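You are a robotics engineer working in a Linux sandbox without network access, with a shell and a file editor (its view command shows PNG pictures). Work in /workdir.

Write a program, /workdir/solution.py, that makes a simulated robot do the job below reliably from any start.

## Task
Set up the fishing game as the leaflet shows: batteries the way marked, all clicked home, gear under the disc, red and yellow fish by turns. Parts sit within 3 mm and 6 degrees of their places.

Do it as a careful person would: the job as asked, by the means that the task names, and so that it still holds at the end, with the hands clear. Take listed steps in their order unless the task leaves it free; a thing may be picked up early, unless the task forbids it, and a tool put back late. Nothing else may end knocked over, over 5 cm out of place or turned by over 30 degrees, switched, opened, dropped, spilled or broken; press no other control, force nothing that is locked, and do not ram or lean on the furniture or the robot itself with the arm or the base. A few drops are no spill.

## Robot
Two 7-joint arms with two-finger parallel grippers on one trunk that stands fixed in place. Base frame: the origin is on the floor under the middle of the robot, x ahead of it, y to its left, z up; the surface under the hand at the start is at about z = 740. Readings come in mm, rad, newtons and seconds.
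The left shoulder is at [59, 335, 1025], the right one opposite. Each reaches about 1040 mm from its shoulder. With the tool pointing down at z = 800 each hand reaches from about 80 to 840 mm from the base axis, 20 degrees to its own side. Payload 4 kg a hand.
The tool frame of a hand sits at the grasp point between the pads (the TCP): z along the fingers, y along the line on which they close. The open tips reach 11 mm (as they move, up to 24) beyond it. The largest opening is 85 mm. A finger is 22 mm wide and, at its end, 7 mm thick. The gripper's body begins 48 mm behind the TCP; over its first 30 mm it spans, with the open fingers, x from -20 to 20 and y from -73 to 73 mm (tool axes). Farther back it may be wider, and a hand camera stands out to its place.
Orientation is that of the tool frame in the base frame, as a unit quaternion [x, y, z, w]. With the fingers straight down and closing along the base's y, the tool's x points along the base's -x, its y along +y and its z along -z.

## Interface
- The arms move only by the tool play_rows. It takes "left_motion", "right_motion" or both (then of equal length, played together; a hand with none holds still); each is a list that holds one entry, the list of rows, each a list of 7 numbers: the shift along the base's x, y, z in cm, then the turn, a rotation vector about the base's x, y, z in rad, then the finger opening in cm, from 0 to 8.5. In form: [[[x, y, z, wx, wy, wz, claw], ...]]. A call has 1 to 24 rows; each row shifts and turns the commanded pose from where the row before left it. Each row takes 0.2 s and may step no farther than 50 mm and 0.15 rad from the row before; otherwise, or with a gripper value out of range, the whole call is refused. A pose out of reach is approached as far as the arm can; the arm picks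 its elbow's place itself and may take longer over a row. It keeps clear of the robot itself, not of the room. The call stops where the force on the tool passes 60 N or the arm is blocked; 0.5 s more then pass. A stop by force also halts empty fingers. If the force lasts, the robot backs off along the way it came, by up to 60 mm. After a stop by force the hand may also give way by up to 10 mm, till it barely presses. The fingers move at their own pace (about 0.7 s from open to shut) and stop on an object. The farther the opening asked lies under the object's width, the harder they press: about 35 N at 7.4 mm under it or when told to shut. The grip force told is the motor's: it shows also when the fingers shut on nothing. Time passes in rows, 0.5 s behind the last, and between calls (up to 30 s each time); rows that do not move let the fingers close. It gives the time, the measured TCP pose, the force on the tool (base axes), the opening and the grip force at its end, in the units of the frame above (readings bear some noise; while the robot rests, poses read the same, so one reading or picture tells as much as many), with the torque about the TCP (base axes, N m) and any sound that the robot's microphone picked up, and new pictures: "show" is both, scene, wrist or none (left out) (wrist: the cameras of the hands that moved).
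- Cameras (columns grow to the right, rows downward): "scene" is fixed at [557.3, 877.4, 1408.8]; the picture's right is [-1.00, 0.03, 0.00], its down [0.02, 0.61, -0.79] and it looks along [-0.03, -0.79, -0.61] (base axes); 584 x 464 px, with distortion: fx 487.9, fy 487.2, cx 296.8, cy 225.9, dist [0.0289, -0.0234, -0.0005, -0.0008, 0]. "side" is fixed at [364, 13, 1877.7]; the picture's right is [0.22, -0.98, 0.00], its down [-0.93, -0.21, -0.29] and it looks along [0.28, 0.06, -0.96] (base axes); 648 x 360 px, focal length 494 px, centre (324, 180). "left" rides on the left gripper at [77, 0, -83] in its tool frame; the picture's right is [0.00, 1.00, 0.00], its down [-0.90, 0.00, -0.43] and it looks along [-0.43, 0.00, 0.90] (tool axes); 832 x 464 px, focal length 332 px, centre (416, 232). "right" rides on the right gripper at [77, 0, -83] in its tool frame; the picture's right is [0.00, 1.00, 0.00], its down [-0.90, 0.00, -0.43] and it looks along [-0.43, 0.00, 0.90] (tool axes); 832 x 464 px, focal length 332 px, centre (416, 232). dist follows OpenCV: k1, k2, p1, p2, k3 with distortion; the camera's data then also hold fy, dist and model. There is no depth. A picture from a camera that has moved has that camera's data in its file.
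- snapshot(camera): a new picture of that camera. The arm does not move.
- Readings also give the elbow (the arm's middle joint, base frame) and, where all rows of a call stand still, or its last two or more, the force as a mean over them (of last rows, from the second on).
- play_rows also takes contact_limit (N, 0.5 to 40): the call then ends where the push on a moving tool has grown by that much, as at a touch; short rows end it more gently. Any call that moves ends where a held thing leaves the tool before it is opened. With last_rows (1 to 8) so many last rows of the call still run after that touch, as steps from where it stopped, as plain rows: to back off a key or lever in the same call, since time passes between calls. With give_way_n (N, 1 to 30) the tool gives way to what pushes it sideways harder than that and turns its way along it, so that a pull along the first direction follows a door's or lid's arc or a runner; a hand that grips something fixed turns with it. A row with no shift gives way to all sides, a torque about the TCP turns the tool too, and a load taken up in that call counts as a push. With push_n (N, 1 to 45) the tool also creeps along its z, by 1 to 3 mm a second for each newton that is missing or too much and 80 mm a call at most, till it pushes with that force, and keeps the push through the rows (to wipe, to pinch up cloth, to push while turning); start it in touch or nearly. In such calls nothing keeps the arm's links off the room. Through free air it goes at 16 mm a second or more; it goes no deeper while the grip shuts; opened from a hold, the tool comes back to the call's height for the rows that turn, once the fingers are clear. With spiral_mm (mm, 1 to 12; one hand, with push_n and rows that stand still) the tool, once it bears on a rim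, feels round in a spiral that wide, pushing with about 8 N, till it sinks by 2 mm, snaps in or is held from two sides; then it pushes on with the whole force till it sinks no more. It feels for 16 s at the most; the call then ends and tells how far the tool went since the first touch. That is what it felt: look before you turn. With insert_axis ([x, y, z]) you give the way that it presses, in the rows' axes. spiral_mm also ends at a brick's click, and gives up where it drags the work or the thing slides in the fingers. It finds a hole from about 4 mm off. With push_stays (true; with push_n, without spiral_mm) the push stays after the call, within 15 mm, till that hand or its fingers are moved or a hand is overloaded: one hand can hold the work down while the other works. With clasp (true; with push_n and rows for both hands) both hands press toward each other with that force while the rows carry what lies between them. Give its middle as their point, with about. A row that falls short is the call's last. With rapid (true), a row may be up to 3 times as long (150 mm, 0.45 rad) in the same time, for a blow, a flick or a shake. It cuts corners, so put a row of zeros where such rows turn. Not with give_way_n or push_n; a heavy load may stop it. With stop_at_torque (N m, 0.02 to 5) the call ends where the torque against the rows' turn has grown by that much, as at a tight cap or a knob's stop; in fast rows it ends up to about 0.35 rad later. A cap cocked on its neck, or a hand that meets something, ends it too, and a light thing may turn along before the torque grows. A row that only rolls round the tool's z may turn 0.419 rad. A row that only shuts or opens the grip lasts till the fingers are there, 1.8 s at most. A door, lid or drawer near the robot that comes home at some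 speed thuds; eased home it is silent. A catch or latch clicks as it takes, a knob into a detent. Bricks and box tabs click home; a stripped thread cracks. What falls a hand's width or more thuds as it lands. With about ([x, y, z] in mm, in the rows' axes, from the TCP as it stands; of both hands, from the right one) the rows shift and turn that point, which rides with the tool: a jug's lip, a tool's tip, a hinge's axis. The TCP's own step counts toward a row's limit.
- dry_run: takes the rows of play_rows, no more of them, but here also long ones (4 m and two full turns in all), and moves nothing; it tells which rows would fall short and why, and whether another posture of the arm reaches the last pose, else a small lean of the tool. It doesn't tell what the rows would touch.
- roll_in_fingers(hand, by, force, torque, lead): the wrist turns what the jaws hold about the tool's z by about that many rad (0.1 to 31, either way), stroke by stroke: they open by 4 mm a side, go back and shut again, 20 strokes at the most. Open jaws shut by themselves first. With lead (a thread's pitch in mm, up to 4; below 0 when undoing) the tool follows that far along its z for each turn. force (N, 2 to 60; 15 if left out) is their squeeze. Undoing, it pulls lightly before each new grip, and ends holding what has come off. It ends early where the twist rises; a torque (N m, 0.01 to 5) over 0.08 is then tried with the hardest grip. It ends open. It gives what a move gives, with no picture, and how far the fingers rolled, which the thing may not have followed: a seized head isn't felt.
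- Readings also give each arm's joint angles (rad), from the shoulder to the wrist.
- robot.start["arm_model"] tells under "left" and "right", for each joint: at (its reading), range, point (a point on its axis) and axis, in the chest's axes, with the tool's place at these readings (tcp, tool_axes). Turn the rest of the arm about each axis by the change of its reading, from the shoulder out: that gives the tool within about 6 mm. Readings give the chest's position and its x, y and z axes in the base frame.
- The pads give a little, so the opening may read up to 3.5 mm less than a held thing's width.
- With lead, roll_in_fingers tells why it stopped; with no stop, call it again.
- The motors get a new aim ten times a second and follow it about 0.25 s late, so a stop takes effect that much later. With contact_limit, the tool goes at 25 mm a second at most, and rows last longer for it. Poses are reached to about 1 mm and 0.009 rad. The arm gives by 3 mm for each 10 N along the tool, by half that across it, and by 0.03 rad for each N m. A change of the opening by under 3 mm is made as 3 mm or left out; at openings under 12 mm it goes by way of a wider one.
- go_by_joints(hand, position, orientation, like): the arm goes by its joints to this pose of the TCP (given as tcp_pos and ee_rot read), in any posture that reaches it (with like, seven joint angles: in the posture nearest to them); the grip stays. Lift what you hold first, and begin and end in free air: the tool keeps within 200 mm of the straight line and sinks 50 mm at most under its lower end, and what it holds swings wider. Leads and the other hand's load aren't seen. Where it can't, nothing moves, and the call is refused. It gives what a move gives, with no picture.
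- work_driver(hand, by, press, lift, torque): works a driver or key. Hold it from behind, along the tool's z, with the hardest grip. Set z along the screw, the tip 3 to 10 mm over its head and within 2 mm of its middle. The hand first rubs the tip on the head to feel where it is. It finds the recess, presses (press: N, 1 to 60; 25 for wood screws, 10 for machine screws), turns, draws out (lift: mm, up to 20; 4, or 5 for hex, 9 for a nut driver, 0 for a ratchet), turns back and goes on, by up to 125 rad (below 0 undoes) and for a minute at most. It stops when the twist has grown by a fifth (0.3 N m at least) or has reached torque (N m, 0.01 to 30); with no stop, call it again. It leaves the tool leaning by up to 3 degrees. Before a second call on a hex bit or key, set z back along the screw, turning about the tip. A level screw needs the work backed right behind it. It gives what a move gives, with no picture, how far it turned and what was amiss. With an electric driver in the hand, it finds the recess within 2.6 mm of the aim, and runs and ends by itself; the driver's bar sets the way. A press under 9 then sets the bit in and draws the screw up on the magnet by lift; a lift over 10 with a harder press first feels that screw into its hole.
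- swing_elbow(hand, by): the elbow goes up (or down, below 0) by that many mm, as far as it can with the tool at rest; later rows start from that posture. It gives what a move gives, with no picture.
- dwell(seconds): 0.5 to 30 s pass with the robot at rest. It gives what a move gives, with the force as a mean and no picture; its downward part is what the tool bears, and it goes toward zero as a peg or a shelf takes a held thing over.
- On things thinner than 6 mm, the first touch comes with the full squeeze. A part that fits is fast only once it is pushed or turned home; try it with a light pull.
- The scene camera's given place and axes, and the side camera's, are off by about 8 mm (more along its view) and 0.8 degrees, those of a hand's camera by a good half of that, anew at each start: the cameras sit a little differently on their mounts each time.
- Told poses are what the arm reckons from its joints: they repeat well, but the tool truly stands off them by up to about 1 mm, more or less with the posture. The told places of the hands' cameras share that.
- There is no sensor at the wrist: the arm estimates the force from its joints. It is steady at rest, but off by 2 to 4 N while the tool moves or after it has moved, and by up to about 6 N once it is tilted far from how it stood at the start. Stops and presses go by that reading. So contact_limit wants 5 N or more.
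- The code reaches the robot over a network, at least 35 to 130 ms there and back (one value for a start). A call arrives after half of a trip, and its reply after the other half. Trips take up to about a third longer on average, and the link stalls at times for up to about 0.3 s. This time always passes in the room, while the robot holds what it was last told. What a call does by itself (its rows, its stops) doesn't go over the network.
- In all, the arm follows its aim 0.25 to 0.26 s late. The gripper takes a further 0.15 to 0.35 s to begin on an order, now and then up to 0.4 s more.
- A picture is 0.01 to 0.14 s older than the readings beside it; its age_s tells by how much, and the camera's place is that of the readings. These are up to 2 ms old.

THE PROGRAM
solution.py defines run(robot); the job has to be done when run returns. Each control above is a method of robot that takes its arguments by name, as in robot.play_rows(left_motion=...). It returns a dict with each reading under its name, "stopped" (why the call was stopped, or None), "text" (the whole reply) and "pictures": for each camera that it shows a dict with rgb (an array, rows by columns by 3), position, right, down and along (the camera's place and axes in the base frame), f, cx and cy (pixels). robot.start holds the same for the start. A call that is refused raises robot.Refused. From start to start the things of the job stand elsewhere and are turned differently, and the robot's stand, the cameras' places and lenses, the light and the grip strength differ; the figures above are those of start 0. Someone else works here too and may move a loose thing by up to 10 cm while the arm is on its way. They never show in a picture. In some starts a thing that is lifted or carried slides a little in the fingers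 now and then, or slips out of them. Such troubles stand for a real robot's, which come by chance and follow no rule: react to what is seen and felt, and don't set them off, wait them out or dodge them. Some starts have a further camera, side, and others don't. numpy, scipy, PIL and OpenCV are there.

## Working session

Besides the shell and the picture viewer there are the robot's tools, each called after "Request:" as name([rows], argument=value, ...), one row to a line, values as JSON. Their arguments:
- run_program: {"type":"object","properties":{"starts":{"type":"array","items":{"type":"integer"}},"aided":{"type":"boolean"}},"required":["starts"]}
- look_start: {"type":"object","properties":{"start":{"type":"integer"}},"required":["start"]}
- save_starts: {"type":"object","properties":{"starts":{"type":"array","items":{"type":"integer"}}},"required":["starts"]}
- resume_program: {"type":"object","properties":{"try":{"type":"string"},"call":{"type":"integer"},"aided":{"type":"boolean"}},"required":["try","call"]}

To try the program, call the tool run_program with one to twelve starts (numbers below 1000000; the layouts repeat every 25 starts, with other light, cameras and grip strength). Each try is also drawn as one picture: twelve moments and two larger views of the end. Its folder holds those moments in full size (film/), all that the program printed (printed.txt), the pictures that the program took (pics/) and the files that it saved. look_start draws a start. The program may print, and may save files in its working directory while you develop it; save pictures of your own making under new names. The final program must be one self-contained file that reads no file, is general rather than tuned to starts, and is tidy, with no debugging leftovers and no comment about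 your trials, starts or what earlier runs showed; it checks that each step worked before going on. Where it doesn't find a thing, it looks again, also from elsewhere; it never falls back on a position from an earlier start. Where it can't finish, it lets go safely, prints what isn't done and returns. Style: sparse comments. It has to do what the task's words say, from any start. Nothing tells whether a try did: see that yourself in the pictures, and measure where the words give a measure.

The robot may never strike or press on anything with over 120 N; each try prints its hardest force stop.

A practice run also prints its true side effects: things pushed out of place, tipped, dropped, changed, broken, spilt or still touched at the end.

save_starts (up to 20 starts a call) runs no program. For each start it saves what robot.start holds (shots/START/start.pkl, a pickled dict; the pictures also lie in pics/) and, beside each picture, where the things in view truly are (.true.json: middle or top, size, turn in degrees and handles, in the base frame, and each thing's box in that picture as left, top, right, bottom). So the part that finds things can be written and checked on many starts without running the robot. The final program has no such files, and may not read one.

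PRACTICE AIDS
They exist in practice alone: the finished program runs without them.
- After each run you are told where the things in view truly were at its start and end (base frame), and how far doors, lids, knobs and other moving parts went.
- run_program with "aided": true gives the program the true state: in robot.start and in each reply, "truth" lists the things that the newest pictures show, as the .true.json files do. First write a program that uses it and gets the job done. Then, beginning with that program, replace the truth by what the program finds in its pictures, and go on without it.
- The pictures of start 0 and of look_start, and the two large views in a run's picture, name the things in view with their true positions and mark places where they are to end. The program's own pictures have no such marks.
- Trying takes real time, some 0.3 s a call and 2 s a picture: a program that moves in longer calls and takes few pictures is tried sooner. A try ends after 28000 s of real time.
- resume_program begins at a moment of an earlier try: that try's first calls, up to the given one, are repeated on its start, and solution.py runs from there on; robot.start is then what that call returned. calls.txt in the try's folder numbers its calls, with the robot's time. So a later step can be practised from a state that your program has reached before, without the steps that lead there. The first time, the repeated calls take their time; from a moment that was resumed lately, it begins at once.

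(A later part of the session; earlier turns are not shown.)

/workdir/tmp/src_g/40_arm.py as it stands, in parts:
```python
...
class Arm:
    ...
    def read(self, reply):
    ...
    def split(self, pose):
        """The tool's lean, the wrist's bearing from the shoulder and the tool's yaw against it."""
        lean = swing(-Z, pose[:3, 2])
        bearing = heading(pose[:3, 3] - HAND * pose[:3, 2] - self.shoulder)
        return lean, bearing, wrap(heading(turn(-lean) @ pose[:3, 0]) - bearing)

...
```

Request:
run_program(starts=[1002,1004,1006,1009,1011,1012,1014,1015,1016,1018,1019,1020])

```text
start 1002: the program ran to its end; ended at 695 s after 316 calls; force stops 0; side effects: none; picture: runs/026_start1002/film.png
truly, at the start (base frame, mm): fishing game base middle [528.0, -94.0, 776.0], turned -90.0 degrees; drive gear middle [699.0, -411.0, 745.0], turned 161.0 degrees; pond disc middle [574.0, 152.0, 760.0], turned 88.0 degrees; red toy fish middle [782.0, -180.0, 760.0], turned -39.0 degrees; yellow toy fish middle [829.0, 141.0, 760.0], turned -78.0 degrees; red toy fish middle [722.0, 60.0, 760.0], turned -51.0 degrees; yellow toy fish middle [483.0, 266.0, 760.0], turned 7.0 degrees; red toy fish middle [575.0, 350.0, 760.0], turned -119.0 degrees; yellow toy fish middle [747.0, 140.0, 760.0], turned -58.0 degrees; toy fishing rod middle [682.0, -274.0, 820.0], turned -89.0 degrees; toy fishing rod middle [684.0, -330.0, 820.0], turned -89.0 degrees; round battery middle [629.0, -461.0, 753.0], turned 162.0 degrees; round battery middle [692.0, -199.0, 753.0], turned 60.0 degrees; battery cover middle [342.0, -304.0, 758.0], turned -89.0 degrees; hub cap middle [484.0, -320.0, 749.0], turned -177.0 degrees; parts holder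 middle [631.0, -303.0, 760.0], turned -89.0 degrees
truly, at the end (base frame, mm): fishing game base middle [528.0, -94.0, 776.0], turned -90.0 degrees; drive gear middle [528.0, -109.0, 765.0], turned 179.0 degrees; pond disc middle [528.0, -52.0, 783.0], turned 91.0 degrees; red toy fish middle [482.0, -25.0, 795.0], turned -87.0 degrees; yellow toy fish middle [482.0, -79.0, 795.0], turned -94.0 degrees; red toy fish middle [574.0, -25.0, 795.0], turned -91.0 degrees; yellow toy fish middle [575.0, -78.0, 795.0], turned -88.0 degrees; red toy fish middle [530.0, -105.0, 795.0], turned 23.0 degrees; yellow toy fish middle [527.0, 2.0, 795.0], turned -87.0 degrees; toy fishing rod middle [461.0, -197.0, 830.0], turned -101.0 degrees; toy fishing rod middle [589.0, -198.0, 830.0], turned -101.0 degrees; round battery middle [543.0, -184.0, 773.0], turned -89.0 degrees; round battery middle [513.0, -184.0, 773.0], turned -90.0 degrees; battery cover middle [528.0, -184.0, 786.0], turned -90.0 degrees; hub cap middle [528.0, -52.0, 814.0], turned -151.0 degrees; parts holder middle [632.0, -304.0, 760.0], turned -89.0 degrees

start 1004: the program ran to its end; ended at 681 s after 302 calls; force stops 0; side effects: none; picture: runs/026_start1004/film.png
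truly, at the start (base frame, mm): fishing game base middle [503.0, -81.0, 776.0], turned 7.0 degrees; drive gear middle [645.0, -386.0, 745.0], turned -136.0 degrees; pond disc middle [463.0, 170.0, 760.0], turned -100.0 degrees; red toy fish middle [792.0, -44.0, 760.0], turned -91.0 degrees; yellow toy fish middle [715.0, 79.0, 760.0], turned -21.0 degrees; red toy fish middle [651.0, 269.0, 760.0], turned 109.0 degrees; yellow toy fish middle [458.0, 310.0, 760.0], turned -170.0 degrees; red toy fish middle [705.0, 295.0, 760.0], turned -85.0 degrees; yellow toy fish middle [656.0, 390.0, 760.0], turned 119.0 degrees; toy fishing rod middle [640.0, -246.0, 820.0], turned -90.0 degrees; toy fishing rod middle [640.0, -302.0, 820.0], turned -90.0 degrees; round battery middle [465.0, -269.0, 753.0], turned -74.0 degrees; round battery middle [614.0, -482.0, 753.0], turned -16.0 degrees; battery cover middle [536.0, -518.0, 758.0], turned -1.0 degrees; hub cap middle [706.0, -340.0, 749.0], turned -92.0 degrees; parts holder middle [589.0, -274.0, 760.0], turned -90.0 degrees
truly, at the end (base frame, mm): fishing game base middle [503.0, -81.0, 776.0], turned 7.0 degrees; drive gear middle [519.0, -79.0, 765.0], turned -84.0 degrees; pond disc middle [461.0, -85.0, 783.0], turned -114.0 degrees; red toy fish middle [439.0, -134.0, 795.0], turned 4.0 degrees; yellow toy fish middle [493.0, -129.0, 795.0], turned 9.0 degrees; red toy fish middle [429.0, -42.0, 795.0], turned 5.0 degrees; yellow toy fish middle [407.0, -91.0, 795.0], turned 3.0 degrees; red toy fish middle [515.0, -80.0, 795.0], turned 9.0 degrees; yellow toy fish middle [482.0, -35.0, 795.0], turned 9.0 degrees; toy fishing rod middle [613.0, -135.0, 830.0], turned 7.0 degrees; toy fishing rod middle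 [599.0, -8.0, 830.0], turned -1.0 degrees; round battery middle [594.0, -85.0, 773.0], turned 6.0 degrees; round battery middle [590.0, -55.0, 773.0], turned 7.0 degrees; battery cover middle [592.0, -70.0, 786.0], turned 7.0 degrees; hub cap middle [461.0, -85.0, 814.0], turned -62.0 degrees; parts holder middle [589.0, -274.0, 760.0], turned -90.0 degrees

start 1006: the program ran to its end; ended at 658 s after 298 calls; force stops 0; side effects: none; picture: runs/026_start1006/film.png
truly, at the start (base frame, mm): fishing game base middle [541.0, 12.0, 776.0], turned 171.0 degrees; drive gear middle [696.0, -363.0, 745.0], turned -2.0 degrees; pond disc middle [585.0, 305.0, 760.0], turned -73.0 degrees; red toy fish middle [759.0, 191.0, 760.0], turned -107.0 degrees; yellow toy fish middle [722.0, 261.0, 760.0], turned 98.0 degrees; red toy fish middle [828.0, 269.0, 760.0], turned 112.0 degrees; yellow toy fish middle [328.0, 280.0, 760.0], turned -65.0 degrees; red toy fish middle [580.0, 485.0, 760.0], turned 174.0 degrees; yellow toy fish middle [723.0, 395.0, 760.0], turned -55.0 degrees; toy fishing rod middle [579.0, -211.0, 820.0], turned -117.0 degrees; toy fishing rod middle [553.0, -261.0, 820.0], turned -117.0 degrees; round battery middle [818.0, -300.0, 753.0], turned 168.0 degrees; round battery middle [751.0, -382.0, 753.0], turned -99.0 degrees; battery cover middle [713.0, -236.0, 758.0], turned 180.0 degrees; hub cap middle [609.0, -334.0, 749.0], turned 63.0 degrees; parts holder middle [520.0, -213.0, 760.0], turned -117.0 degrees
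truly, at the end (base frame, mm): fishing game base middle [542.0, 12.0, 776.0], turned 171.0 degrees; drive gear middle [526.0, 15.0, 765.0], turned -10.0 degrees; pond disc middle [583.0, 5.0, 783.0], turned -69.0 degrees; red toy fish middle [602.0, -46.0, 795.0], turned 173.0 degrees; yellow toy fish middle [550.0, -38.0, 795.0], turned 169.0 degrees; red toy fish middle [617.0, 48.0, 795.0], turned 174.0 degrees; yellow toy fish middle [564.0, 55.0, 795.0], turned 173.0 degrees; red toy fish middle [530.0, 13.0, 795.0], turned 112.0 degrees; yellow toy fish middle [637.0, -4.0, 795.0], turned 172.0 degrees; toy fishing rod middle [429.0, -32.0, 830.0], turned 169.0 degrees; toy fishing rod middle [448.0, 95.0, 830.0], turned -166.0 degrees; round battery middle [455.0, 42.0, 773.0], turned 170.0 degrees; round battery middle [450.0, 12.0, 773.0], turned 171.0 degrees; battery cover middle [453.0, 27.0, 786.0], turned 171.0 degrees; hub cap middle [583.0, 5.0, 814.0], turned 120.0 degrees; parts holder middle [520.0, -213.0, 760.0], turned -117.0 degrees

start 1009: the program ran to its end; ended at 726 s after 326 calls; force stops 0; side effects: none; picture: runs/026_start1009/film.png
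truly, at the start (base frame, mm): fishing game base middle [526.0, -37.0, 776.0], turned -13.0 degrees; drive gear middle [744.0, -287.0, 745.0], turned -142.0 degrees; pond disc middle [545.0, 223.0, 760.0], turned -19.0 degrees; red toy fish middle [819.0, 134.0, 760.0], turned 35.0 degrees; yellow toy fish middle [679.0, 211.0, 760.0], turned -60.0 degrees; red toy fish middle [739.0, 221.0, 760.0], turned 76.0 degrees; yellow toy fish middle [679.0, 342.0, 760.0], turned 35.0 degrees; red toy fish middle [535.0, 511.0, 760.0], turned -165.0 degrees; yellow toy fish middle [797.0, 493.0, 760.0], turned -164.0 degrees; toy fishing rod middle [654.0, -238.0, 820.0], turned -99.0 degrees; toy fishing rod middle [645.0, -293.0, 820.0], turned -99.0 degrees; round battery middle [401.0, -221.0, 753.0], turned 121.0 degrees; round battery middle [748.0, -177.0, 753.0], turned 33.0 degrees; battery cover middle [540.0, -380.0, 758.0], turned -10.0 degrees; hub cap middle [812.0, -13.0, 749.0], turned 173.0 degrees; parts holder middle [599.0, -257.0, 760.0], turned -99.0 degrees
truly, at the end (base frame, mm): fishing game base middle [526.0, -37.0, 776.0], turned -13.0 degrees; drive gear middle [542.0, -41.0, 765.0], turned -105.0 degrees; pond disc middle [485.0, -28.0, 783.0], turned -15.0 degrees; red toy fish middle [447.0, -67.0, 795.0], turned -14.0 degrees; yellow toy fish middle [523.0, 12.0, 795.0], turned -14.0 degrees; red toy fish middle [471.0, 24.0, 795.0], turned -16.0 degrees; yellow toy fish middle [433.0, -15.0, 795.0], turned -13.0 degrees; red toy fish middle [538.0, -41.0, 795.0], turned -142.0 degrees; yellow toy fish middle [499.0, -81.0, 795.0], turned -10.0 degrees; toy fishing rod middle [641.0, -1.0, 830.0], turned -21.0 degrees; toy fishing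 rod middle [613.0, -125.0, 830.0], turned -11.0 degrees; round battery middle [617.0, -43.0, 773.0], turned -14.0 degrees; round battery middle [611.0, -72.0, 773.0], turned -13.0 degrees; battery cover middle [614.0, -58.0, 786.0], turned -13.0 degrees; hub cap middle [485.0, -28.0, 814.0], turned -130.0 degrees; parts holder middle [599.0, -257.0, 760.0], turned -99.0 degrees
Trying again: the cover has slipped out of the fingers.

start 1011: the program ran to its end; ended at 691 s after 301 calls; force stops 0; side effects: none; picture: runs/026_start1011/film.png
truly, at the start (base frame, mm): fishing game base middle [594.0, -54.0, 776.0], turned 18.0 degrees; drive gear middle [500.0, -327.0, 745.0], turned 139.0 degrees; pond disc middle [539.0, 192.0, 760.0], turned -89.0 degrees; red toy fish middle [700.0, 119.0, 760.0], turned 143.0 degrees; yellow toy fish middle [688.0, 223.0, 760.0], turned 108.0 degrees; red toy fish middle [676.0, 335.0, 760.0], turned 44.0 degrees; yellow toy fish middle [479.0, 321.0, 760.0], turned 152.0 degrees; red toy fish middle [602.0, 384.0, 760.0], turned -68.0 degrees; yellow toy fish middle [750.0, 339.0, 760.0], turned -99.0 degrees; toy fishing rod middle [669.0, -244.0, 820.0], turned -91.0 degrees; toy fishing rod middle [668.0, -300.0, 820.0], turned -91.0 degrees; round battery middle [442.0, -243.0, 753.0], turned -172.0 degrees; round battery middle [708.0, -363.0, 753.0], turned -106.0 degrees; battery cover middle [530.0, -418.0, 758.0], turned 71.0 degrees; hub cap middle [646.0, -429.0, 749.0], turned 30.0 degrees; parts holder middle [617.0, -271.0, 760.0], turned -91.0 degrees
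truly, at the end (base frame, mm): fishing game base middle [594.0, -54.0, 776.0], turned 18.0 degrees; pond disc middle [554.0, -67.0, 783.0], turned -101.0 degrees; red toy fish middle [543.0, -120.0, 795.0], turned 20.0 degrees; yellow toy fish middle [564.0, -14.0, 795.0], turned 19.0 degrees; red toy fish middle [605.0, -49.0, 795.0], turned 19.0 degrees; yellow toy fish middle [504.0, -85.0, 795.0], turned 19.0 degrees; red toy fish middle [513.0, -32.0, 795.0], turned 10.0 degrees; yellow toy fish middle [595.0, -103.0, 795.0], turned 19.0 degrees; toy fishing rod middle [674.0, 37.0, 830.0], turned 38.0 degrees; toy fishing rod middle [713.0, -85.0, 830.0], turned 23.0 degrees; round battery middle [684.0, -40.0, 773.0], turned 19.0 degrees; round battery middle [675.0, -12.0, 773.0], turned 18.0 degrees; battery cover middle [679.0, -26.0, 786.0], turned 18.0 degrees; hub cap middle [554.0, -68.0, 814.0], turned 35.0 degrees; parts holder middle [617.0, -271.0, 760.0], turned -91.0 degrees

start 1012: the program ran to its end; ended at 735 s after 339 calls; force stops 0; side effects: none; picture: runs/026_start1012/film.png
truly, at the start (base frame, mm): fishing game base middle [620.0, -11.0, 776.0], turned -91.0 degrees; drive gear middle [658.0, -415.0, 745.0], turned -55.0 degrees; pond disc middle [664.0, 258.0, 760.0], turned -80.0 degrees; red toy fish middle [816.0, 129.0, 760.0], turned 179.0 degrees; yellow toy fish middle [751.0, 107.0, 760.0], turned -155.0 degrees; red toy fish middle [785.0, 227.0, 760.0], turned -96.0 degrees; yellow toy fish middle [595.0, 399.0, 760.0], turned 171.0 degrees; red toy fish middle [591.0, 466.0, 760.0], turned -16.0 degrees; yellow toy fish middle [731.0, 495.0, 760.0], turned 126.0 degrees; toy fishing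 rod middle [593.0, -226.0, 820.0], turned -104.0 degrees; toy fishing rod middle [579.0, -280.0, 820.0], turned -104.0 degrees; round battery middle [809.0, -415.0, 753.0], turned 161.0 degrees; round battery middle [657.0, -264.0, 753.0], turned 119.0 degrees; battery cover middle [550.0, -404.0, 758.0], turned 123.0 degrees; hub cap middle [760.0, -223.0, 749.0], turned -93.0 degrees; parts holder middle [536.0, -240.0, 760.0], turned -104.0 degrees
truly, at the end (base frame, mm): fishing game base middle [620.0, -11.0, 776.0], turned -91.0 degrees; drive gear middle [620.0, -27.0, 765.0], turned -91.0 degrees; pond disc middle [621.0, 31.0, 783.0], turned -91.0 degrees; red toy fish middle [575.0, 60.0, 795.0], turned -89.0 degrees; yellow toy fish middle [668.0, 3.0, 795.0], turned -92.0 degrees; red toy fish middle [668.0, 58.0, 795.0], turned -89.0 degrees; yellow toy fish middle [621.0, 86.0, 795.0], turned -89.0 degrees; red toy fish middle [620.0, -22.0, 795.0], turned -92.0 degrees; yellow toy fish middle [573.0, 5.0, 795.0], turned -5.0 degrees; toy fishing rod middle [552.0, -113.0, 830.0], turned -91.0 degrees; toy fishing rod middle [680.0, -115.0, 830.0], turned -96.0 degrees; round battery middle [634.0, -101.0, 773.0], turned -90.0 degrees; round battery middle [604.0, -100.0, 773.0], turned -90.0 degrees; battery cover middle [619.0, -101.0, 786.0], turned 89.0 degrees; hub cap middle [620.0, 31.0, 814.0], turned -101.0 degrees; parts holder middle [536.0, -240.0, 760.0], turned -104.0 degrees
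Trying again: the yellow fish has slipped out of the fingers.

start 1014: the program ran to its end; ended at 745 s after 331 calls; force stops 0; side effects: none; picture: runs/026_start1014/film.png
truly, at the start (base frame, mm): fishing game base middle [438.0, -73.0, 776.0], turned -90.0 degrees; drive gear middle [595.0, -428.0, 745.0], turned 153.0 degrees; pond disc middle [567.0, 209.0, 760.0], turned -80.0 degrees; red toy fish middle [725.0, 103.0, 760.0], turned -81.0 degrees; yellow toy fish middle [736.0, 163.0, 760.0], turned 170.0 degrees; red toy fish middle [718.0, 263.0, 760.0], turned 13.0 degrees; yellow toy fish middle [621.0, 345.0, 760.0], turned 118.0 degrees; red toy fish middle [566.0, 397.0, 760.0], turned -105.0 degrees; yellow toy fish middle [694.0, 323.0, 760.0], turned 77.0 degrees; toy fishing rod middle [568.0, -300.0, 820.0], turned -113.0 degrees; toy fishing rod middle [546.0, -352.0, 820.0], turned -113.0 degrees; round battery middle [627.0, -48.0, 753.0], turned 95.0 degrees; round battery middle [704.0, -181.0, 753.0], turned 43.0 degrees; battery cover middle [705.0, -276.0, 758.0], turned -139.0 degrees; hub cap middle [698.0, -398.0, 749.0], turned -8.0 degrees; parts holder middle [509.0, -306.0, 760.0], turned -113.0 degrees
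truly, at the end (base frame, mm): fishing game base middle [438.0, -73.0, 776.0], turned -90.0 degrees; drive gear middle [438.0, -89.0, 765.0], turned 88.0 degrees; pond disc middle [438.0, -31.0, 783.0], turned -90.0 degrees; red toy fish middle [392.0, -4.0, 795.0], turned -89.0 degrees; yellow toy fish middle [391.0, -58.0, 795.0], turned -88.0 degrees; red toy fish middle [485.0, -4.0, 795.0], turned -86.0 degrees; yellow toy fish middle [485.0, -58.0, 795.0], turned -89.0 degrees; red toy fish middle [438.0, -85.0, 795.0], turned -88.0 degrees; yellow toy fish middle [438.0, 22.0, 795.0], turned -89.0 degrees; toy fishing rod middle [371.0, -177.0, 830.0], turned -88.0 degrees; toy fishing rod middle [500.0, -177.0, 830.0], turned -98.0 degrees; round battery middle [423.0, -163.0, 773.0], turned -91.0 degrees; round battery middle [453.0, -163.0, 773.0], turned -90.0 degrees; battery cover middle [438.0, -163.0, 786.0], turned -90.0 degrees; hub cap middle [438.0, -31.0, 814.0], turned -17.0 degrees; parts holder middle [509.0, -306.0, 760.0], turned -113.0 degrees
Trying again: the battery is not between the fingers.

start 1015: the program ran to its end; ended at 670 s after 305 calls; force stops 0; side effects: none; picture: runs/026_start1015/film.png
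truly, at the start (base frame, mm): fishing game base middle [558.0, -60.0, 776.0], turned -17.0 degrees; drive gear middle [690.0, -456.0, 745.0], turned -43.0 degrees; pond disc middle [539.0, 185.0, 760.0], turned -91.0 degrees; red toy fish middle [701.0, 179.0, 760.0], turned 42.0 degrees; yellow toy fish middle [816.0, 103.0, 760.0], turned -30.0 degrees; red toy fish middle [745.0, 251.0, 760.0], turned 79.0 degrees; yellow toy fish middle [597.0, 298.0, 760.0], turned 91.0 degrees; red toy fish middle [616.0, 408.0, 760.0], turned 160.0 degrees; yellow toy fish middle [611.0, 354.0, 760.0], turned -14.0 degrees; toy fishing rod middle [630.0, -242.0, 820.0], turned -89.0 degrees; toy fishing rod middle [631.0, -298.0, 820.0], turned -89.0 degrees; round battery middle [419.0, -297.0, 753.0], turned -76.0 degrees; round battery middle [784.0, -2.0, 753.0], turned -99.0 degrees; battery cover middle [463.0, -444.0, 758.0], turned 156.0 degrees; hub cap middle [767.0, -87.0, 749.0], turned -133.0 degrees; parts holder middle [579.0, -271.0, 760.0], turned -89.0 degrees
truly, at the end (base frame, mm): fishing game base middle [558.0, -60.0, 776.0], turned -17.0 degrees; drive gear middle [574.0, -65.0, 765.0], turned -17.0 degrees; pond disc middle [518.0, -47.0, 783.0], turned -77.0 degrees; red toy fish middle [571.0, -63.0, 795.0], turned -17.0 degrees; yellow toy fish middle [531.0, -101.0, 795.0], turned -15.0 degrees; red toy fish middle [479.0, -85.0, 795.0], turned -10.0 degrees; yellow toy fish middle [467.0, -32.0, 795.0], turned -15.0 degrees; red toy fish middle [505.0, 5.0, 795.0], turned -71.0 degrees; yellow toy fish middle [557.0, -10.0, 795.0], turned -16.0 degrees; toy fishing rod middle [638.0, -154.0, 830.0], turned -12.0 degrees; toy fishing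 rod middle [676.0, -32.0, 830.0], turned -18.0 degrees; round battery middle [649.0, -73.0, 773.0], turned -17.0 degrees; round battery middle [640.0, -101.0, 773.0], turned -16.0 degrees; battery cover middle [644.0, -87.0, 786.0], turned 163.0 degrees; hub cap middle [518.0, -48.0, 814.0], turned -151.0 degrees; parts holder middle [579.0, -271.0, 760.0], turned -89.0 degrees

start 1016: the program ran to its end; ended at 945 s after 418 calls; force stops 0; side effects: none; picture: runs/026_start1016/film.png
truly, at the start (base frame, mm): fishing game base middle [551.0, -116.0, 776.0], turned 3.0 degrees; drive gear middle [587.0, -520.0, 745.0], turned -153.0 degrees; pond disc middle [515.0, 245.0, 760.0], turned -116.0 degrees; red toy fish middle [720.0, 85.0, 760.0], turned -109.0 degrees; yellow toy fish middle [667.0, 222.0, 760.0], turned -16.0 degrees; red toy fish middle [772.0, 194.0, 760.0], turned 76.0 degrees; yellow toy fish middle [515.0, 394.0, 760.0], turned -79.0 degrees; red toy fish middle [670.0, 314.0, 760.0], turned 60.0 degrees; yellow toy fish middle [597.0, 431.0, 760.0], turned 1.0 degrees; toy fishing rod middle [646.0, -257.0, 820.0], turned -90.0 degrees; toy fishing rod middle [646.0, -313.0, 820.0], turned -90.0 degrees; round battery middle [802.0, -162.0, 753.0], turned 142.0 degrees; round battery middle [790.0, -353.0, 753.0], turned 66.0 degrees; battery cover middle [421.0, -348.0, 758.0], turned 12.0 degrees; hub cap middle [432.0, -270.0, 749.0], turned 147.0 degrees; parts holder middle [595.0, -285.0, 760.0], turned -90.0 degrees
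truly, at the end (base frame, mm): fishing game base middle [552.0, -116.0, 776.0], turned 3.0 degrees; drive gear middle [568.0, -116.0, 765.0], turned -177.0 degrees; pond disc middle [510.0, -119.0, 783.0], turned -117.0 degrees; red toy fish middle [486.0, -168.0, 795.0], turned 0.0 degrees; yellow toy fish middle [533.0, -71.0, 795.0], turned -3.0 degrees; red toy fish middle [480.0, -74.0, 795.0], turned -5.0 degrees; yellow toy fish middle [540.0, -164.0, 795.0], turned 6.0 degrees; red toy fish middle [564.0, -116.0, 795.0], turned 6.0 degrees; yellow toy fish middle [456.0, -123.0, 795.0], turned -5.0 degrees; toy fishing rod middle [659.0, -177.0, 830.0], turned -2.0 degrees; toy fishing rod middle [651.0, -49.0, 830.0], turned -10.0 degrees; round battery middle [640.0, -96.0, 773.0], turned 3.0 degrees; round battery middle [642.0, -126.0, 773.0], turned 3.0 degrees; battery cover middle [641.0, -111.0, 786.0], turned 3.0 degrees; hub cap middle [510.0, -119.0, 814.0], turned 167.0 degrees; parts holder middle [595.0, -285.0, 760.0], turned -90.0 degrees
Trying again: the battery has slipped out of the fingers.
Trying again: the red fish has slipped out of the fingers.
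Trying again: the yellow fish has slipped out of the fingers.

start 1018: the program ran to its end; ended at 724 s after 333 calls; force stops 0; side effects: none; picture: runs/026_start1018/film.png
truly, at the start (base frame, mm): fishing game base middle [588.0, -71.0, 776.0], turned -83.0 degrees; drive gear middle [378.0, -277.0, 745.0], turned 112.0 degrees; pond disc middle [596.0, 204.0, 760.0], turned -82.0 degrees; red toy fish middle [731.0, 54.0, 760.0], turned 17.0 degrees; yellow toy fish middle [729.0, 121.0, 760.0], turned -61.0 degrees; red toy fish middle [764.0, 237.0, 760.0], turned -153.0 degrees; yellow toy fish middle [441.0, 312.0, 760.0], turned 39.0 degrees; red toy fish middle [710.0, 347.0, 760.0], turned -101.0 degrees; yellow toy fish middle [649.0, 385.0, 760.0], turned 48.0 degrees; toy fishing rod middle [709.0, -289.0, 820.0], turned -76.0 degrees; toy fishing rod middle [722.0, -343.0, 820.0], turned -76.0 degrees; round battery middle [806.0, -355.0, 753.0], turned 71.0 degrees; round battery middle [779.0, -189.0, 753.0], turned 157.0 degrees; battery cover middle [651.0, -517.0, 758.0], turned -152.0 degrees; hub cap middle [782.0, -72.0, 749.0], turned 4.0 degrees; parts holder middle [666.0, -328.0, 760.0], turned -76.0 degrees
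truly, at the end (base frame, mm): fishing game base middle [588.0, -71.0, 776.0], turned -83.0 degrees; pond disc middle [584.0, -30.0, 783.0], turned -84.0 degrees; red toy fish middle [626.0, 3.0, 795.0], turned -77.0 degrees; yellow toy fish middle [634.0, -52.0, 795.0], turned -81.0 degrees; red toy fish middle [534.0, -8.0, 795.0], turned -81.0 degrees; yellow toy fish middle [541.0, -62.0, 795.0], turned -86.0 degrees; red toy fish middle [590.0, -83.0, 795.0], turned -79.0 degrees; yellow toy fish middle [578.0, 24.0, 795.0], turned -81.0 degrees; toy fishing rod middle [662.0, -167.0, 830.0], turned -91.0 degrees; toy fishing rod middle [535.0, -182.0, 830.0], turned -94.0 degrees; round battery middle [585.0, -163.0, 773.0], turned -83.0 degrees; round battery middle [614.0, -159.0, 773.0], turned -83.0 degrees; battery cover middle [599.0, -161.0, 786.0], turned -83.0 degrees; hub cap middle [583.0, -30.0, 814.0], turned 7.0 degrees; parts holder middle [666.0, -328.0, 760.0], turned -76.0 degrees
Trying again: the cover is not between the fingers.

start 1019: the program ran to its end; ended at 680 s after 314 calls; force stops 0; side effects: none; picture: runs/026_start1019/film.png
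truly, at the start (base frame, mm): fishing game base middle [524.0, -93.0, 776.0], turned 166.0 degrees; drive gear middle [393.0, -321.0, 745.0], turned 169.0 degrees; pond disc middle [538.0, 178.0, 760.0], turned -84.0 degrees; red toy fish middle [717.0, -77.0, 760.0], turned -125.0 degrees; yellow toy fish middle [727.0, 112.0, 760.0], turned -67.0 degrees; red toy fish middle [725.0, 180.0, 760.0], turned 108.0 degrees; yellow toy fish middle [568.0, 303.0, 760.0], turned 2.0 degrees; red toy fish middle [742.0, 232.0, 760.0], turned -174.0 degrees; yellow toy fish middle [653.0, 330.0, 760.0], turned -39.0 degrees; toy fishing rod middle [760.0, -266.0, 820.0], turned -88.0 degrees; toy fishing rod middle [763.0, -322.0, 820.0], turned -88.0 degrees; round battery middle [422.0, -264.0, 753.0], turned 146.0 degrees; round battery middle [716.0, -463.0, 753.0], turned 141.0 degrees; battery cover middle [605.0, -493.0, 758.0], turned 34.0 degrees; hub cap middle [774.0, -533.0, 749.0], turned 123.0 degrees; parts holder middle [710.0, -296.0, 760.0], turned -88.0 degrees
truly, at the end (base frame, mm): fishing game base middle [524.0, -93.0, 776.0], turned 166.0 degrees; drive gear middle [508.0, -89.0, 765.0], turned 165.0 degrees; pond disc middle [565.0, -104.0, 783.0], turned -72.0 degrees; red toy fish middle [601.0, -65.0, 795.0], turned 178.0 degrees; yellow toy fish middle [548.0, -53.0, 795.0], turned 166.0 degrees; red toy fish middle [582.0, -155.0, 795.0], turned 167.0 degrees; yellow toy fish middle [528.0, -143.0, 795.0], turned 165.0 degrees; red toy fish middle [513.0, -92.0, 795.0], turned -89.0 degrees; yellow toy fish middle [618.0, -116.0, 795.0], turned 166.0 degrees; toy fishing rod middle [440.0, -2.0, 830.0], turned 154.0 degrees; toy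 fishing rod middle [408.0, -126.0, 830.0], turned 154.0 degrees; battery cover middle [437.0, -70.0, 786.0], turned -15.0 degrees; hub cap middle [564.0, -103.0, 814.0], turned 138.0 degrees; parts holder middle [710.0, -296.0, 760.0], turned -88.0 degrees; clear globe middle [715.0, 785.0, 790.0], turned -90.0 degrees

start 1020: the program ran to its end; ended at 701 s after 313 calls; force stops 0; side effects: none; picture: runs/026_start1020/film.png
truly, at the start (base frame, mm): fishing game base middle [456.0, 64.0, 776.0], turned -167.0 degrees; drive gear middle [380.0, -135.0, 745.0], turned 81.0 degrees; pond disc middle [535.0, 294.0, 760.0], turned 9.0 degrees; red toy fish middle [680.0, 122.0, 760.0], turned -174.0 degrees; yellow toy fish middle [697.0, 197.0, 760.0], turned -25.0 degrees; red toy fish middle [727.0, 321.0, 760.0], turned 4.0 degrees; yellow toy fish middle [499.0, 422.0, 760.0], turned -100.0 degrees; red toy fish middle [629.0, 510.0, 760.0], turned 71.0 degrees; yellow toy fish middle [567.0, 533.0, 760.0], turned -52.0 degrees; toy fishing rod middle [751.0, -32.0, 820.0], turned -76.0 degrees; toy fishing rod middle [765.0, -86.0, 820.0], turned -76.0 degrees; round battery middle [681.0, 28.0, 753.0], turned -21.0 degrees; round battery middle [521.0, -109.0, 753.0], turned -90.0 degrees; battery cover middle [643.0, -250.0, 758.0], turned 155.0 degrees; hub cap middle [530.0, -285.0, 749.0], turned -113.0 degrees; parts holder middle [708.0, -71.0, 760.0], turned -76.0 degrees
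truly, at the end (base frame, mm): fishing game base middle [456.0, 64.0, 776.0], turned -167.0 degrees; drive gear middle [441.0, 61.0, 765.0], turned 103.0 degrees; pond disc middle [497.0, 74.0, 783.0], turned 12.0 degrees; red toy fish middle [445.0, 62.0, 795.0], turned -177.0 degrees; yellow toy fish middle [460.0, 113.0, 795.0], turned -167.0 degrees; red toy fish middle [513.0, 126.0, 795.0], turned -166.0 degrees; yellow toy fish middle [550.0, 86.0, 795.0], turned -166.0 degrees; red toy fish middle [533.0, 34.0, 795.0], turned -168.0 degrees; yellow toy fish middle [480.0, 22.0, 795.0], turned -168.0 degrees; toy fishing rod middle [367.0, -21.0, 830.0], turned -113.0 degrees; toy fishing rod middle [338.0, 103.0, 830.0], turned -103.0 degrees; round battery middle [365.0, 58.0, 773.0], turned -167.0 degrees; round battery middle [372.0, 29.0, 773.0], turned -167.0 degrees; battery cover middle [368.0, 44.0, 786.0], turned -167.0 degrees; hub cap middle [497.0, 74.0, 814.0], turned -113.0 degrees
```

```bash
cd /workdir && ls runs/026_start1019 runs/026_start1019/film; ls runs/026_start1019/pics | wc -l; ls runs/026_start1019/pics | grep png | sed -n '1,60p' | tr '\n' ' '; head -c 600 runs/026_start1019/calls.txt; grep -il "snap" runs/026_start1019/*.* 
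```

```text
runs/026_start1019:
calls.txt
film
film.png
pics
printed.txt
solution.py

runs/026_start1019/film:
00_0s.png
01_23s.png
02_62s.png
03_95s.png
04_126s.png
05_158s.png
06_229s.png
07_287s.png
08_357s.png
09_443s.png
10_606s.png
11_680s.png
224
000_left.png 000_right.png 000_scene.png 000_side.png 003_left.png 009_right.png 017_left.png 023_left.png 028_left.png 039_right.png 041_right.png 048_right.png 051_right.png 053_right.png 056_right.png 059_right.png 061_right.png 064_right.png 070_right.png 075_right.png 076_right.png 079_right.png 081_right.png 084_right.png 086_right.png 089_right.png 095_right.png 100_right.png 102_right.png 105_right.png 107_right.png 109_right.png 115_right.png 120_right.png 121_right.png 124_right.png 126_right.png 128_right.png 130_right.png 133_right.png 138_right.png 143_left.png 146_left.png 148_left.png 150_left.png 152_left.png 155_left.png 160_left.png 166_right.png 168_right.png 171_right.png 173_right.png 176_right.png 182_right.png 183_right.png 188_right.png 192_left.png 194_left.png 197_left.png 199_left.png 1 3.2 s play_rows
2 4.2 s play_rows
3 5.1 s play_rows
4 7.2 s swing_elbow
5 10.1 s play_rows
6 11.2 s play_rows
7 12.2 s play_rows
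8 15.0 s play_rows
9 18.2 s play_rows
10 21.1 s play_rows
11 22.2 s swing_elbow
12 23.3 s play_rows
13 24.3 s play_rows
14 25.9 s swing_elbow
15 28.9 s play_rows
16 30.1 s swing_elbow
17 31.0 s play_rows
18 31.9 s play_rows
19 35.1 s play_rows
20 38.1 s play_rows
21 39.2 s play_rows
22 40.1 s play_rows
23 44.8 s play_rows
24 46.2 s swing_elbow
25 49.1 s play_rows
26 49.9 s play_rows
27 53.2 s play_rows
28 56.2 s play_rows
29 57.5 s play_rows
30 58.5 s play_rows
31 runs/026_start1019/solution.py
```

```bash
cd /workdir && python - <<'E'
import cv2,glob,numpy as np
def im(run,i):
    f=sorted(x for x in glob.glob(f'runs/026_start{run}/pics/*.png'))[i];a=cv2.imread(f)[40:400,176:656].copy()
    cv2.putText(a,f"{run} {f.split('/')[-1]}",(4,18),0,0.6,(255,255,255),2);return a
rows=[[im(1019,i) for i in(15,21,31,32)],[im(1011,i) for i in(42,44,46,48)],[im(1018,i) for i in(46,48,50,52)]]
cv2.imwrite('tmp/a.png',cv2.resize(np.vstack([np.hstack(r) for r in rows]),None,fx=.85,fy=.85,interpolation=cv2.INTER_AREA))
E
```

```text
(no output)
```

View /workdir/tmp/a.png

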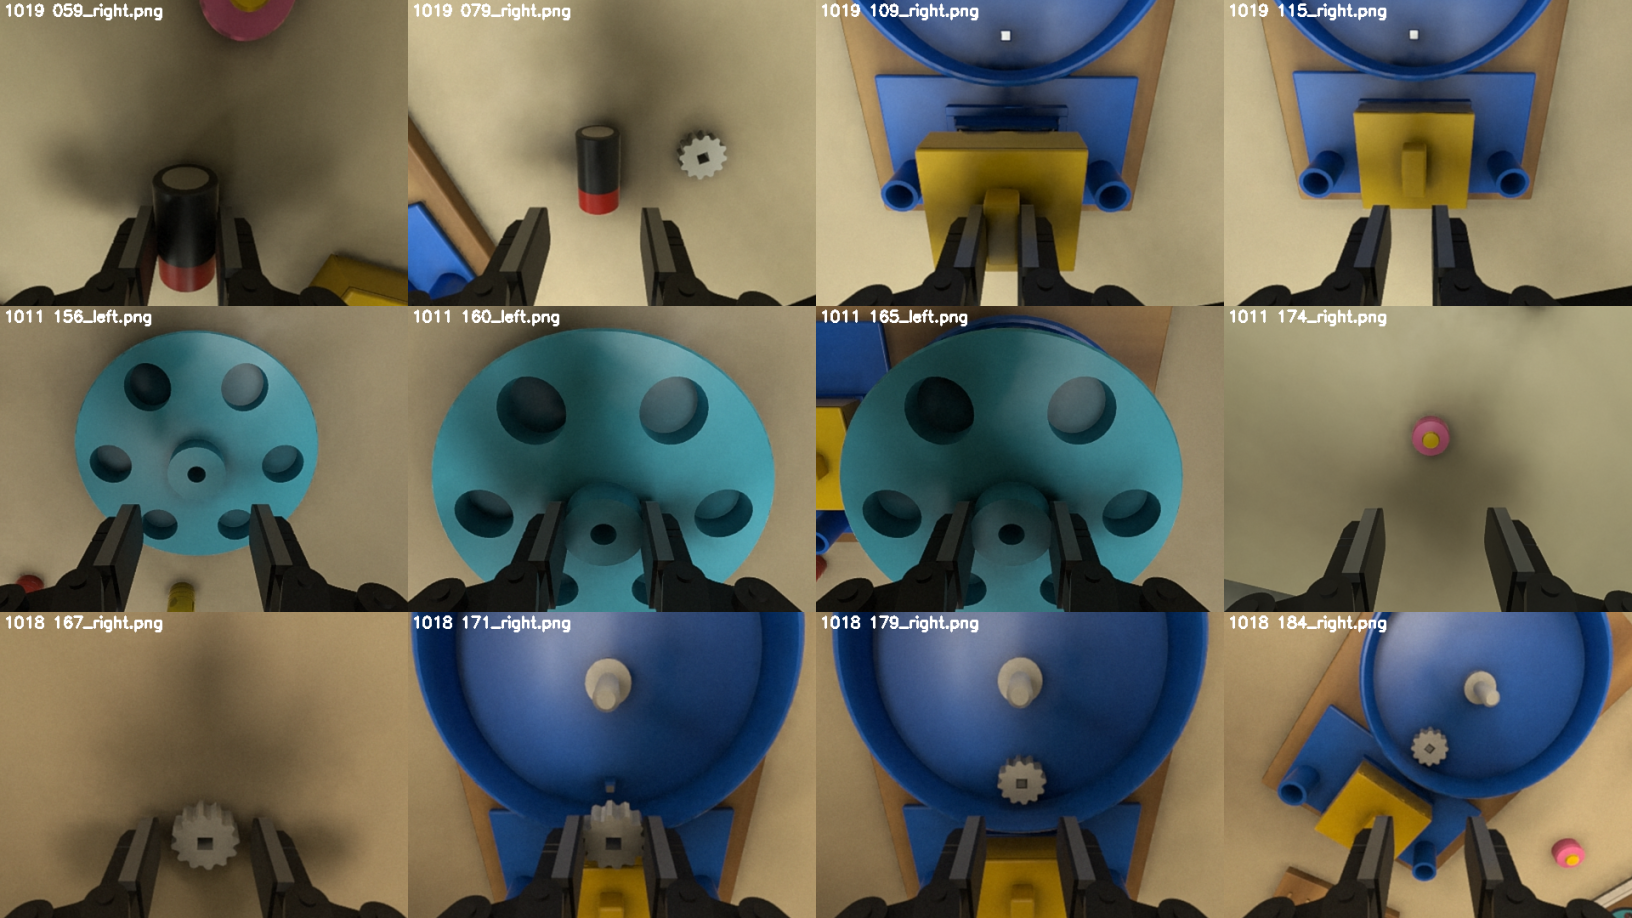

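```bash
cd /workdir && python - <<'E'
import cv2,glob,numpy as np
def im(run,i):
    f=sorted(x for x in glob.glob(f'runs/026_start{run}/pics/*.png'))[i];a=cv2.imread(f)
    cv2.putText(a,f"{run} {f.split('/')[-1]}",(4,18),0,0.6,(255,255,255),2);return a
rows=[[im(1019,10),im(1019,27)],[im(1011,39),im(1011,-1)]]
cv2.imwrite('tmp/a.png',np.vstack([np.hstack(r) for r in rows]))
E
```

```text
(no output)
```

View /workdir/tmp/a.png

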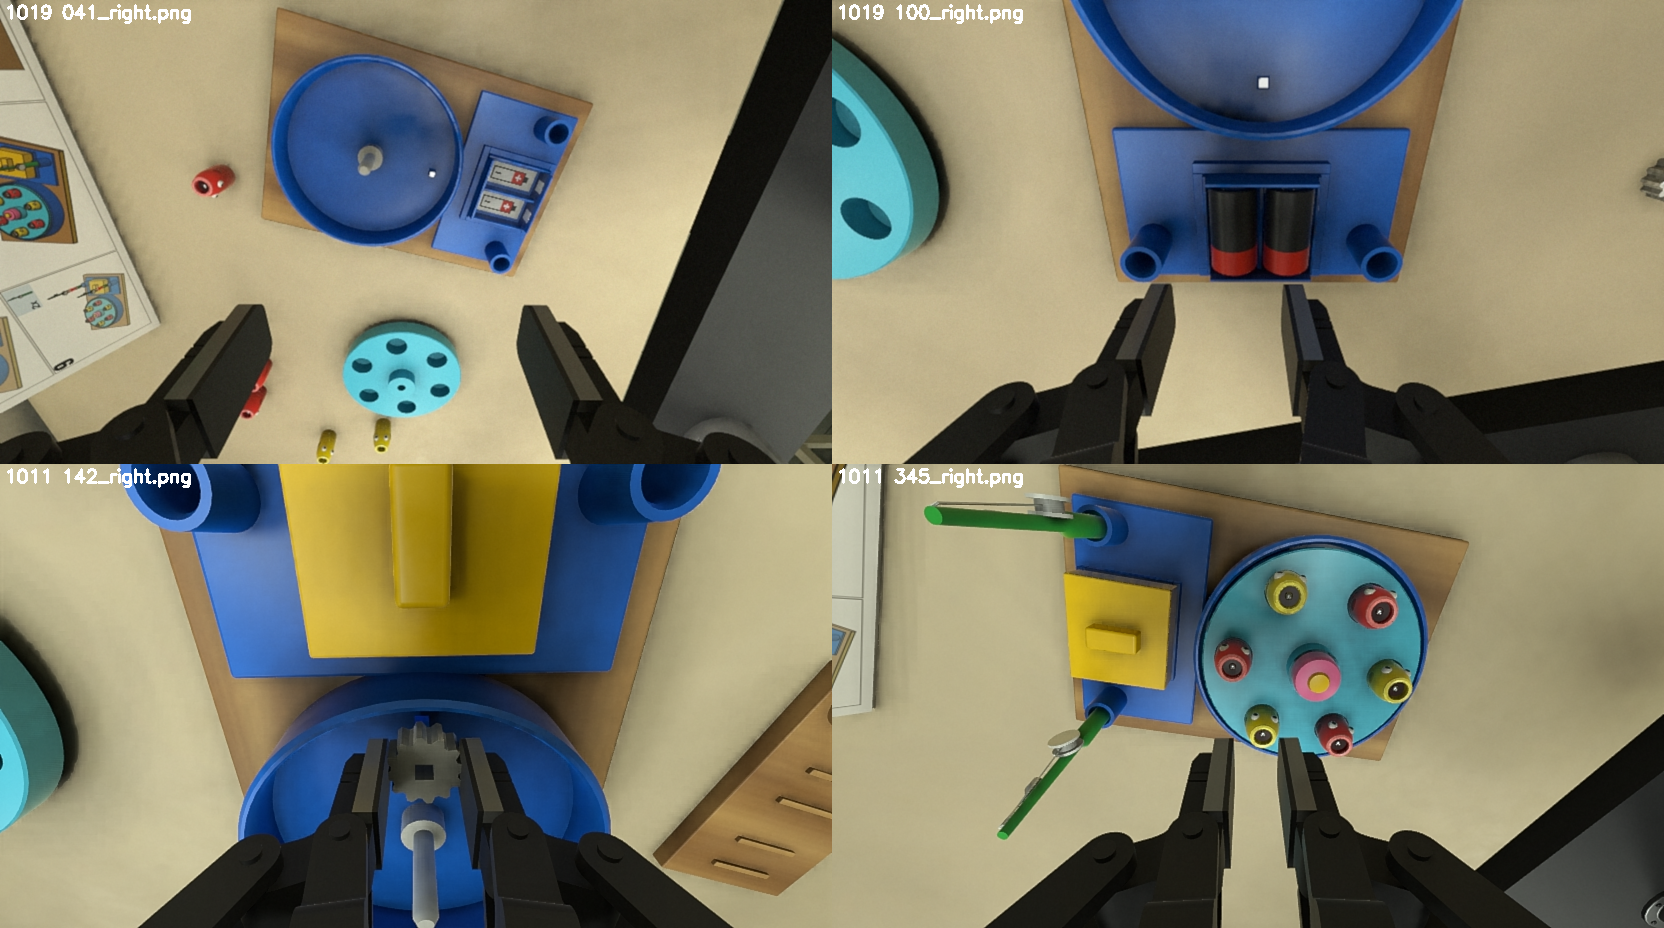

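```bash
cd /workdir && cat > dev/measure.py <<'E'
import numpy as np
# base x y yaw | disc x y yaw | 6 fish (r,y,r,y,r,y) x y | 2 rods x y yaw | cover x y yaw | cap x y | gear x y yaw | 2 batteries x y yaw
def R(a): a=np.radians(a);return np.array([[np.cos(a),-np.sin(a)],[np.sin(a),np.cos(a)]])
w=lambda a,p:(a+p/2)%p-p/2
def measure(D):
  for line in D.strip().split('\n'):
    n,*g=line.split('|');b,d,f,r,c,cap,gear,bat=[np.array(x.split(),float) for x in g]
    L=lambda p:R(-b[2])@(p[:2]-b[:2])+(42,0);N=np.linalg.norm
    e=dict(disc=N(L(d)),cap=N(L(cap)),cover=N(L(c)-(132,0)));ang=[w(c[2]-b[2],180),w(d[2]-b[2],60)]
    P=[R(w(d[2]-b[2],60)+60*k)@(54,0) for k in range(6)];F=[N(L(p)-P,axis=1) for p in f.reshape(6,2)];k=[x.argmin() for x in F]
    e['fish']=max(x.min() for x in F)
    e['rod']=max(N(abs(L(p[:2]+R(p[2])@(0,2.5)))-(146,64)) for p in r.reshape(2,3))
    if len(gear): e['gear']=N(L(gear)-(58,0));ang.append(w(gear[2]-b[2],90))
    if len(bat): e['bat']=max(N(abs(L(p))-(132,15)) for p in bat.reshape(-1,3));ang+=[w(p[2]-b[2],360) for p in bat.reshape(-1,3)]
    print(n,{a:round(float(v),1) for a,v in e.items()},'deg',max(np.abs(ang)),'by turns',sorted(k[::2])==[0,2,4] and sorted(k[1::2])==[1,3,5])
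E
python - <<'E'
exec(open('dev/measure.py').read())
measure('''
1002|528 -94 -90|528 -52 91|482 -25 482 -79 574 -25 575 -78 530 -105 527 2|461 -197 -101 589 -198 -101|528 -184 -90|528 -52|528 -109 179|543 -184 -89 513 -184 -90
1004|503 -81 7|461 -85 -114|439 -134 493 -129 429 -42 407 -91 515 -80 482 -35|613 -135 7 599 -8 -1|592 -70 7|461 -85|519 -79 -84|594 -85 6 590 -55 7
1006|542 12 171|583 5 -69|602 -46 550 -38 617 48 564 55 530 13 637 -4|429 -32 169 448 95 -166|453 27 171|583 5|526 15 -10|455 42 170 450 12 171
1009|526 -37 -13|485 -28 -15|447 -67 523 12 471 24 433 -15 538 -41 499 -81|641 -1 -21 613 -125 -11|614 -58 -13|485 -28|542 -41 -105|617 -43 -14 611 -72 -13
1011|594 -54 18|554 -67 -101|543 -120 564 -14 605 -49 504 -85 513 -32 595 -103|674 37 38 713 -85 23|679 -26 18|554 -68||684 -40 19 675 -12 18
1012|620 -11 -91|621 31 -91|575 60 668 3 668 58 621 86 620 -22 573 5|552 -113 -91 680 -115 -96|619 -101 89|620 31|620 -27 -91|634 -101 -90 604 -100 -90
1014|438 -73 -90|438 -31 -90|392 -4 391 -58 485 -4 485 -58 438 -85 438 22|371 -177 -88 500 -177 -98|438 -163 -90|438 -31|438 -89 88|423 -163 -91 453 -163 -90
1015|558 -60 -17|518 -47 -77|571 -63 531 -101 479 -85 467 -32 505 5 557 -10|638 -154 -12 676 -32 -18|644 -87 163|518 -48|574 -65 -17|649 -73 -17 640 -101 -16
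1016|552 -116 3|510 -119 -117|486 -168 533 -71 480 -74 540 -164 564 -116 456 -123|659 -177 -2 651 -49 -10|641 -111 3|510 -119|568 -116 -177|640 -96 3 642 -126 3
1018|588 -71 -83|584 -30 -84|626 3 634 -52 534 -8 541 -62 590 -83 578 24|662 -167 -91 535 -182 -94|599 -161 -83|583 -30||585 -163 -83 614 -159 -83
1019|524 -93 166|565 -104 -72|601 -65 548 -53 582 -155 528 -143 513 -92 618 -116|440 -2 154 408 -126 154|437 -70 -15|564 -103|508 -89 165|
1020|456 64 -167|497 74 12|445 62 460 113 513 126 550 86 533 34 480 22|367 -21 -113 338 103 -103|368 44 -167|497 74|441 61 103|365 58 -167 372 29 -167
''')
import cv2,glob
f=sorted(glob.glob('runs/026_start1011/pics/*.png'))[41];cv2.imwrite('tmp/a.png',cv2.imread(f))
E
```

```text
1002 {'disc': 0.0, 'cap': 0.0, 'cover': 0.0, 'fish': 1.5, 'rod': 0.8, 'gear': 1.0, 'bat': 0.0} deg 1.0 by turns True
1004 {'disc': 1.2, 'cap': 1.2, 'cover': 0.3, 'fish': 2.2, 'rod': 1.5, 'gear': 0.1, 'bat': 0.5} deg 1.0 by turns True
1006 {'disc': 0.6, 'cap': 0.6, 'cover': 0.9, 'fish': 1.5, 'rod': 1.3, 'gear': 0.5, 'bat': 1.2} deg 1.0 by turns True
1009 {'disc': 0.5, 'cap': 0.5, 'cover': 0.8, 'fish': 1.4, 'rod': 0.7, 'gear': 0.6, 'bat': 0.7} deg 2.0 by turns True
1011 {'disc': 0.1, 'cap': 1.0, 'cover': 0.6, 'fish': 1.1, 'rod': 0.7, 'bat': 0.5} deg 1.0 by turns True
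1012 {'disc': 0.3, 'cap': 0.7, 'cover': 0.6, 'fish': 1.3, 'rod': 0.9, 'gear': 0.3, 'bat': 0.9} deg 1.0 by turns True
1014 {'disc': 0.0, 'cap': 0.0, 'cover': 0.0, 'fish': 1.0, 'rod': 0.6, 'gear': 0.0, 'bat': 0.0} deg 2.0 by turns True
1015 {'disc': 0.7, 'cap': 0.3, 'cover': 0.7, 'fish': 1.6, 'rod': 0.7, 'gear': 0.8, 'bat': 1.2} deg 1.0 by turns True
1016 {'disc': 0.8, 'cap': 0.8, 'cover': 0.9, 'fish': 2.0, 'rod': 1.1, 'gear': 0.8, 'bat': 1.1} deg 0.0 by turns True
1018 {'disc': 1.3, 'cap': 0.7, 'cover': 0.7, 'fish': 2.0, 'rod': 0.7, 'bat': 1.2} deg 1.0 by turns True
1019 {'disc': 0.9, 'cap': 0.8, 'cover': 1.3, 'fish': 2.0, 'rod': 1.8, 'gear': 0.5} deg 2.0 by turns True
1020 {'disc': 0.6, 'cap': 0.6, 'cover': 0.4, 'fish': 1.3, 'rod': 0.6, 'gear': 0.8, 'bat': 0.4} deg 1.0 by turns True
```

View /workdir/tmp/a.png

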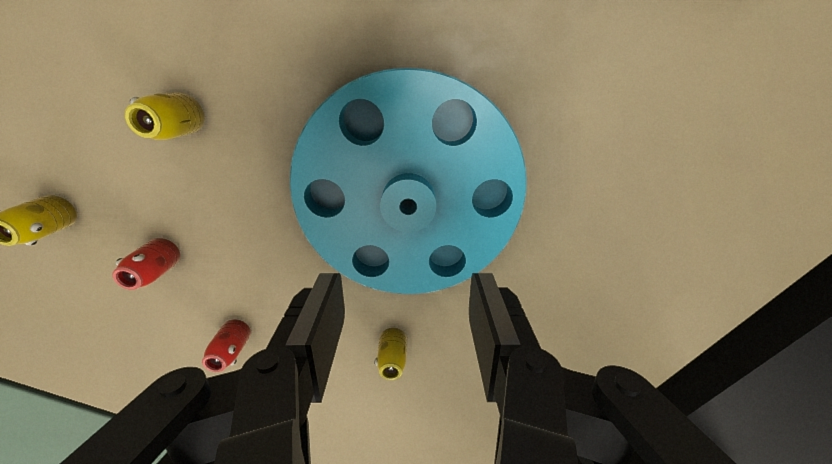

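```bash
cd /workdir && cp $(ls runs/026_start1011/pics/*.png | sed -n 41p) tmp/a.png
```

```text
(no output)
```

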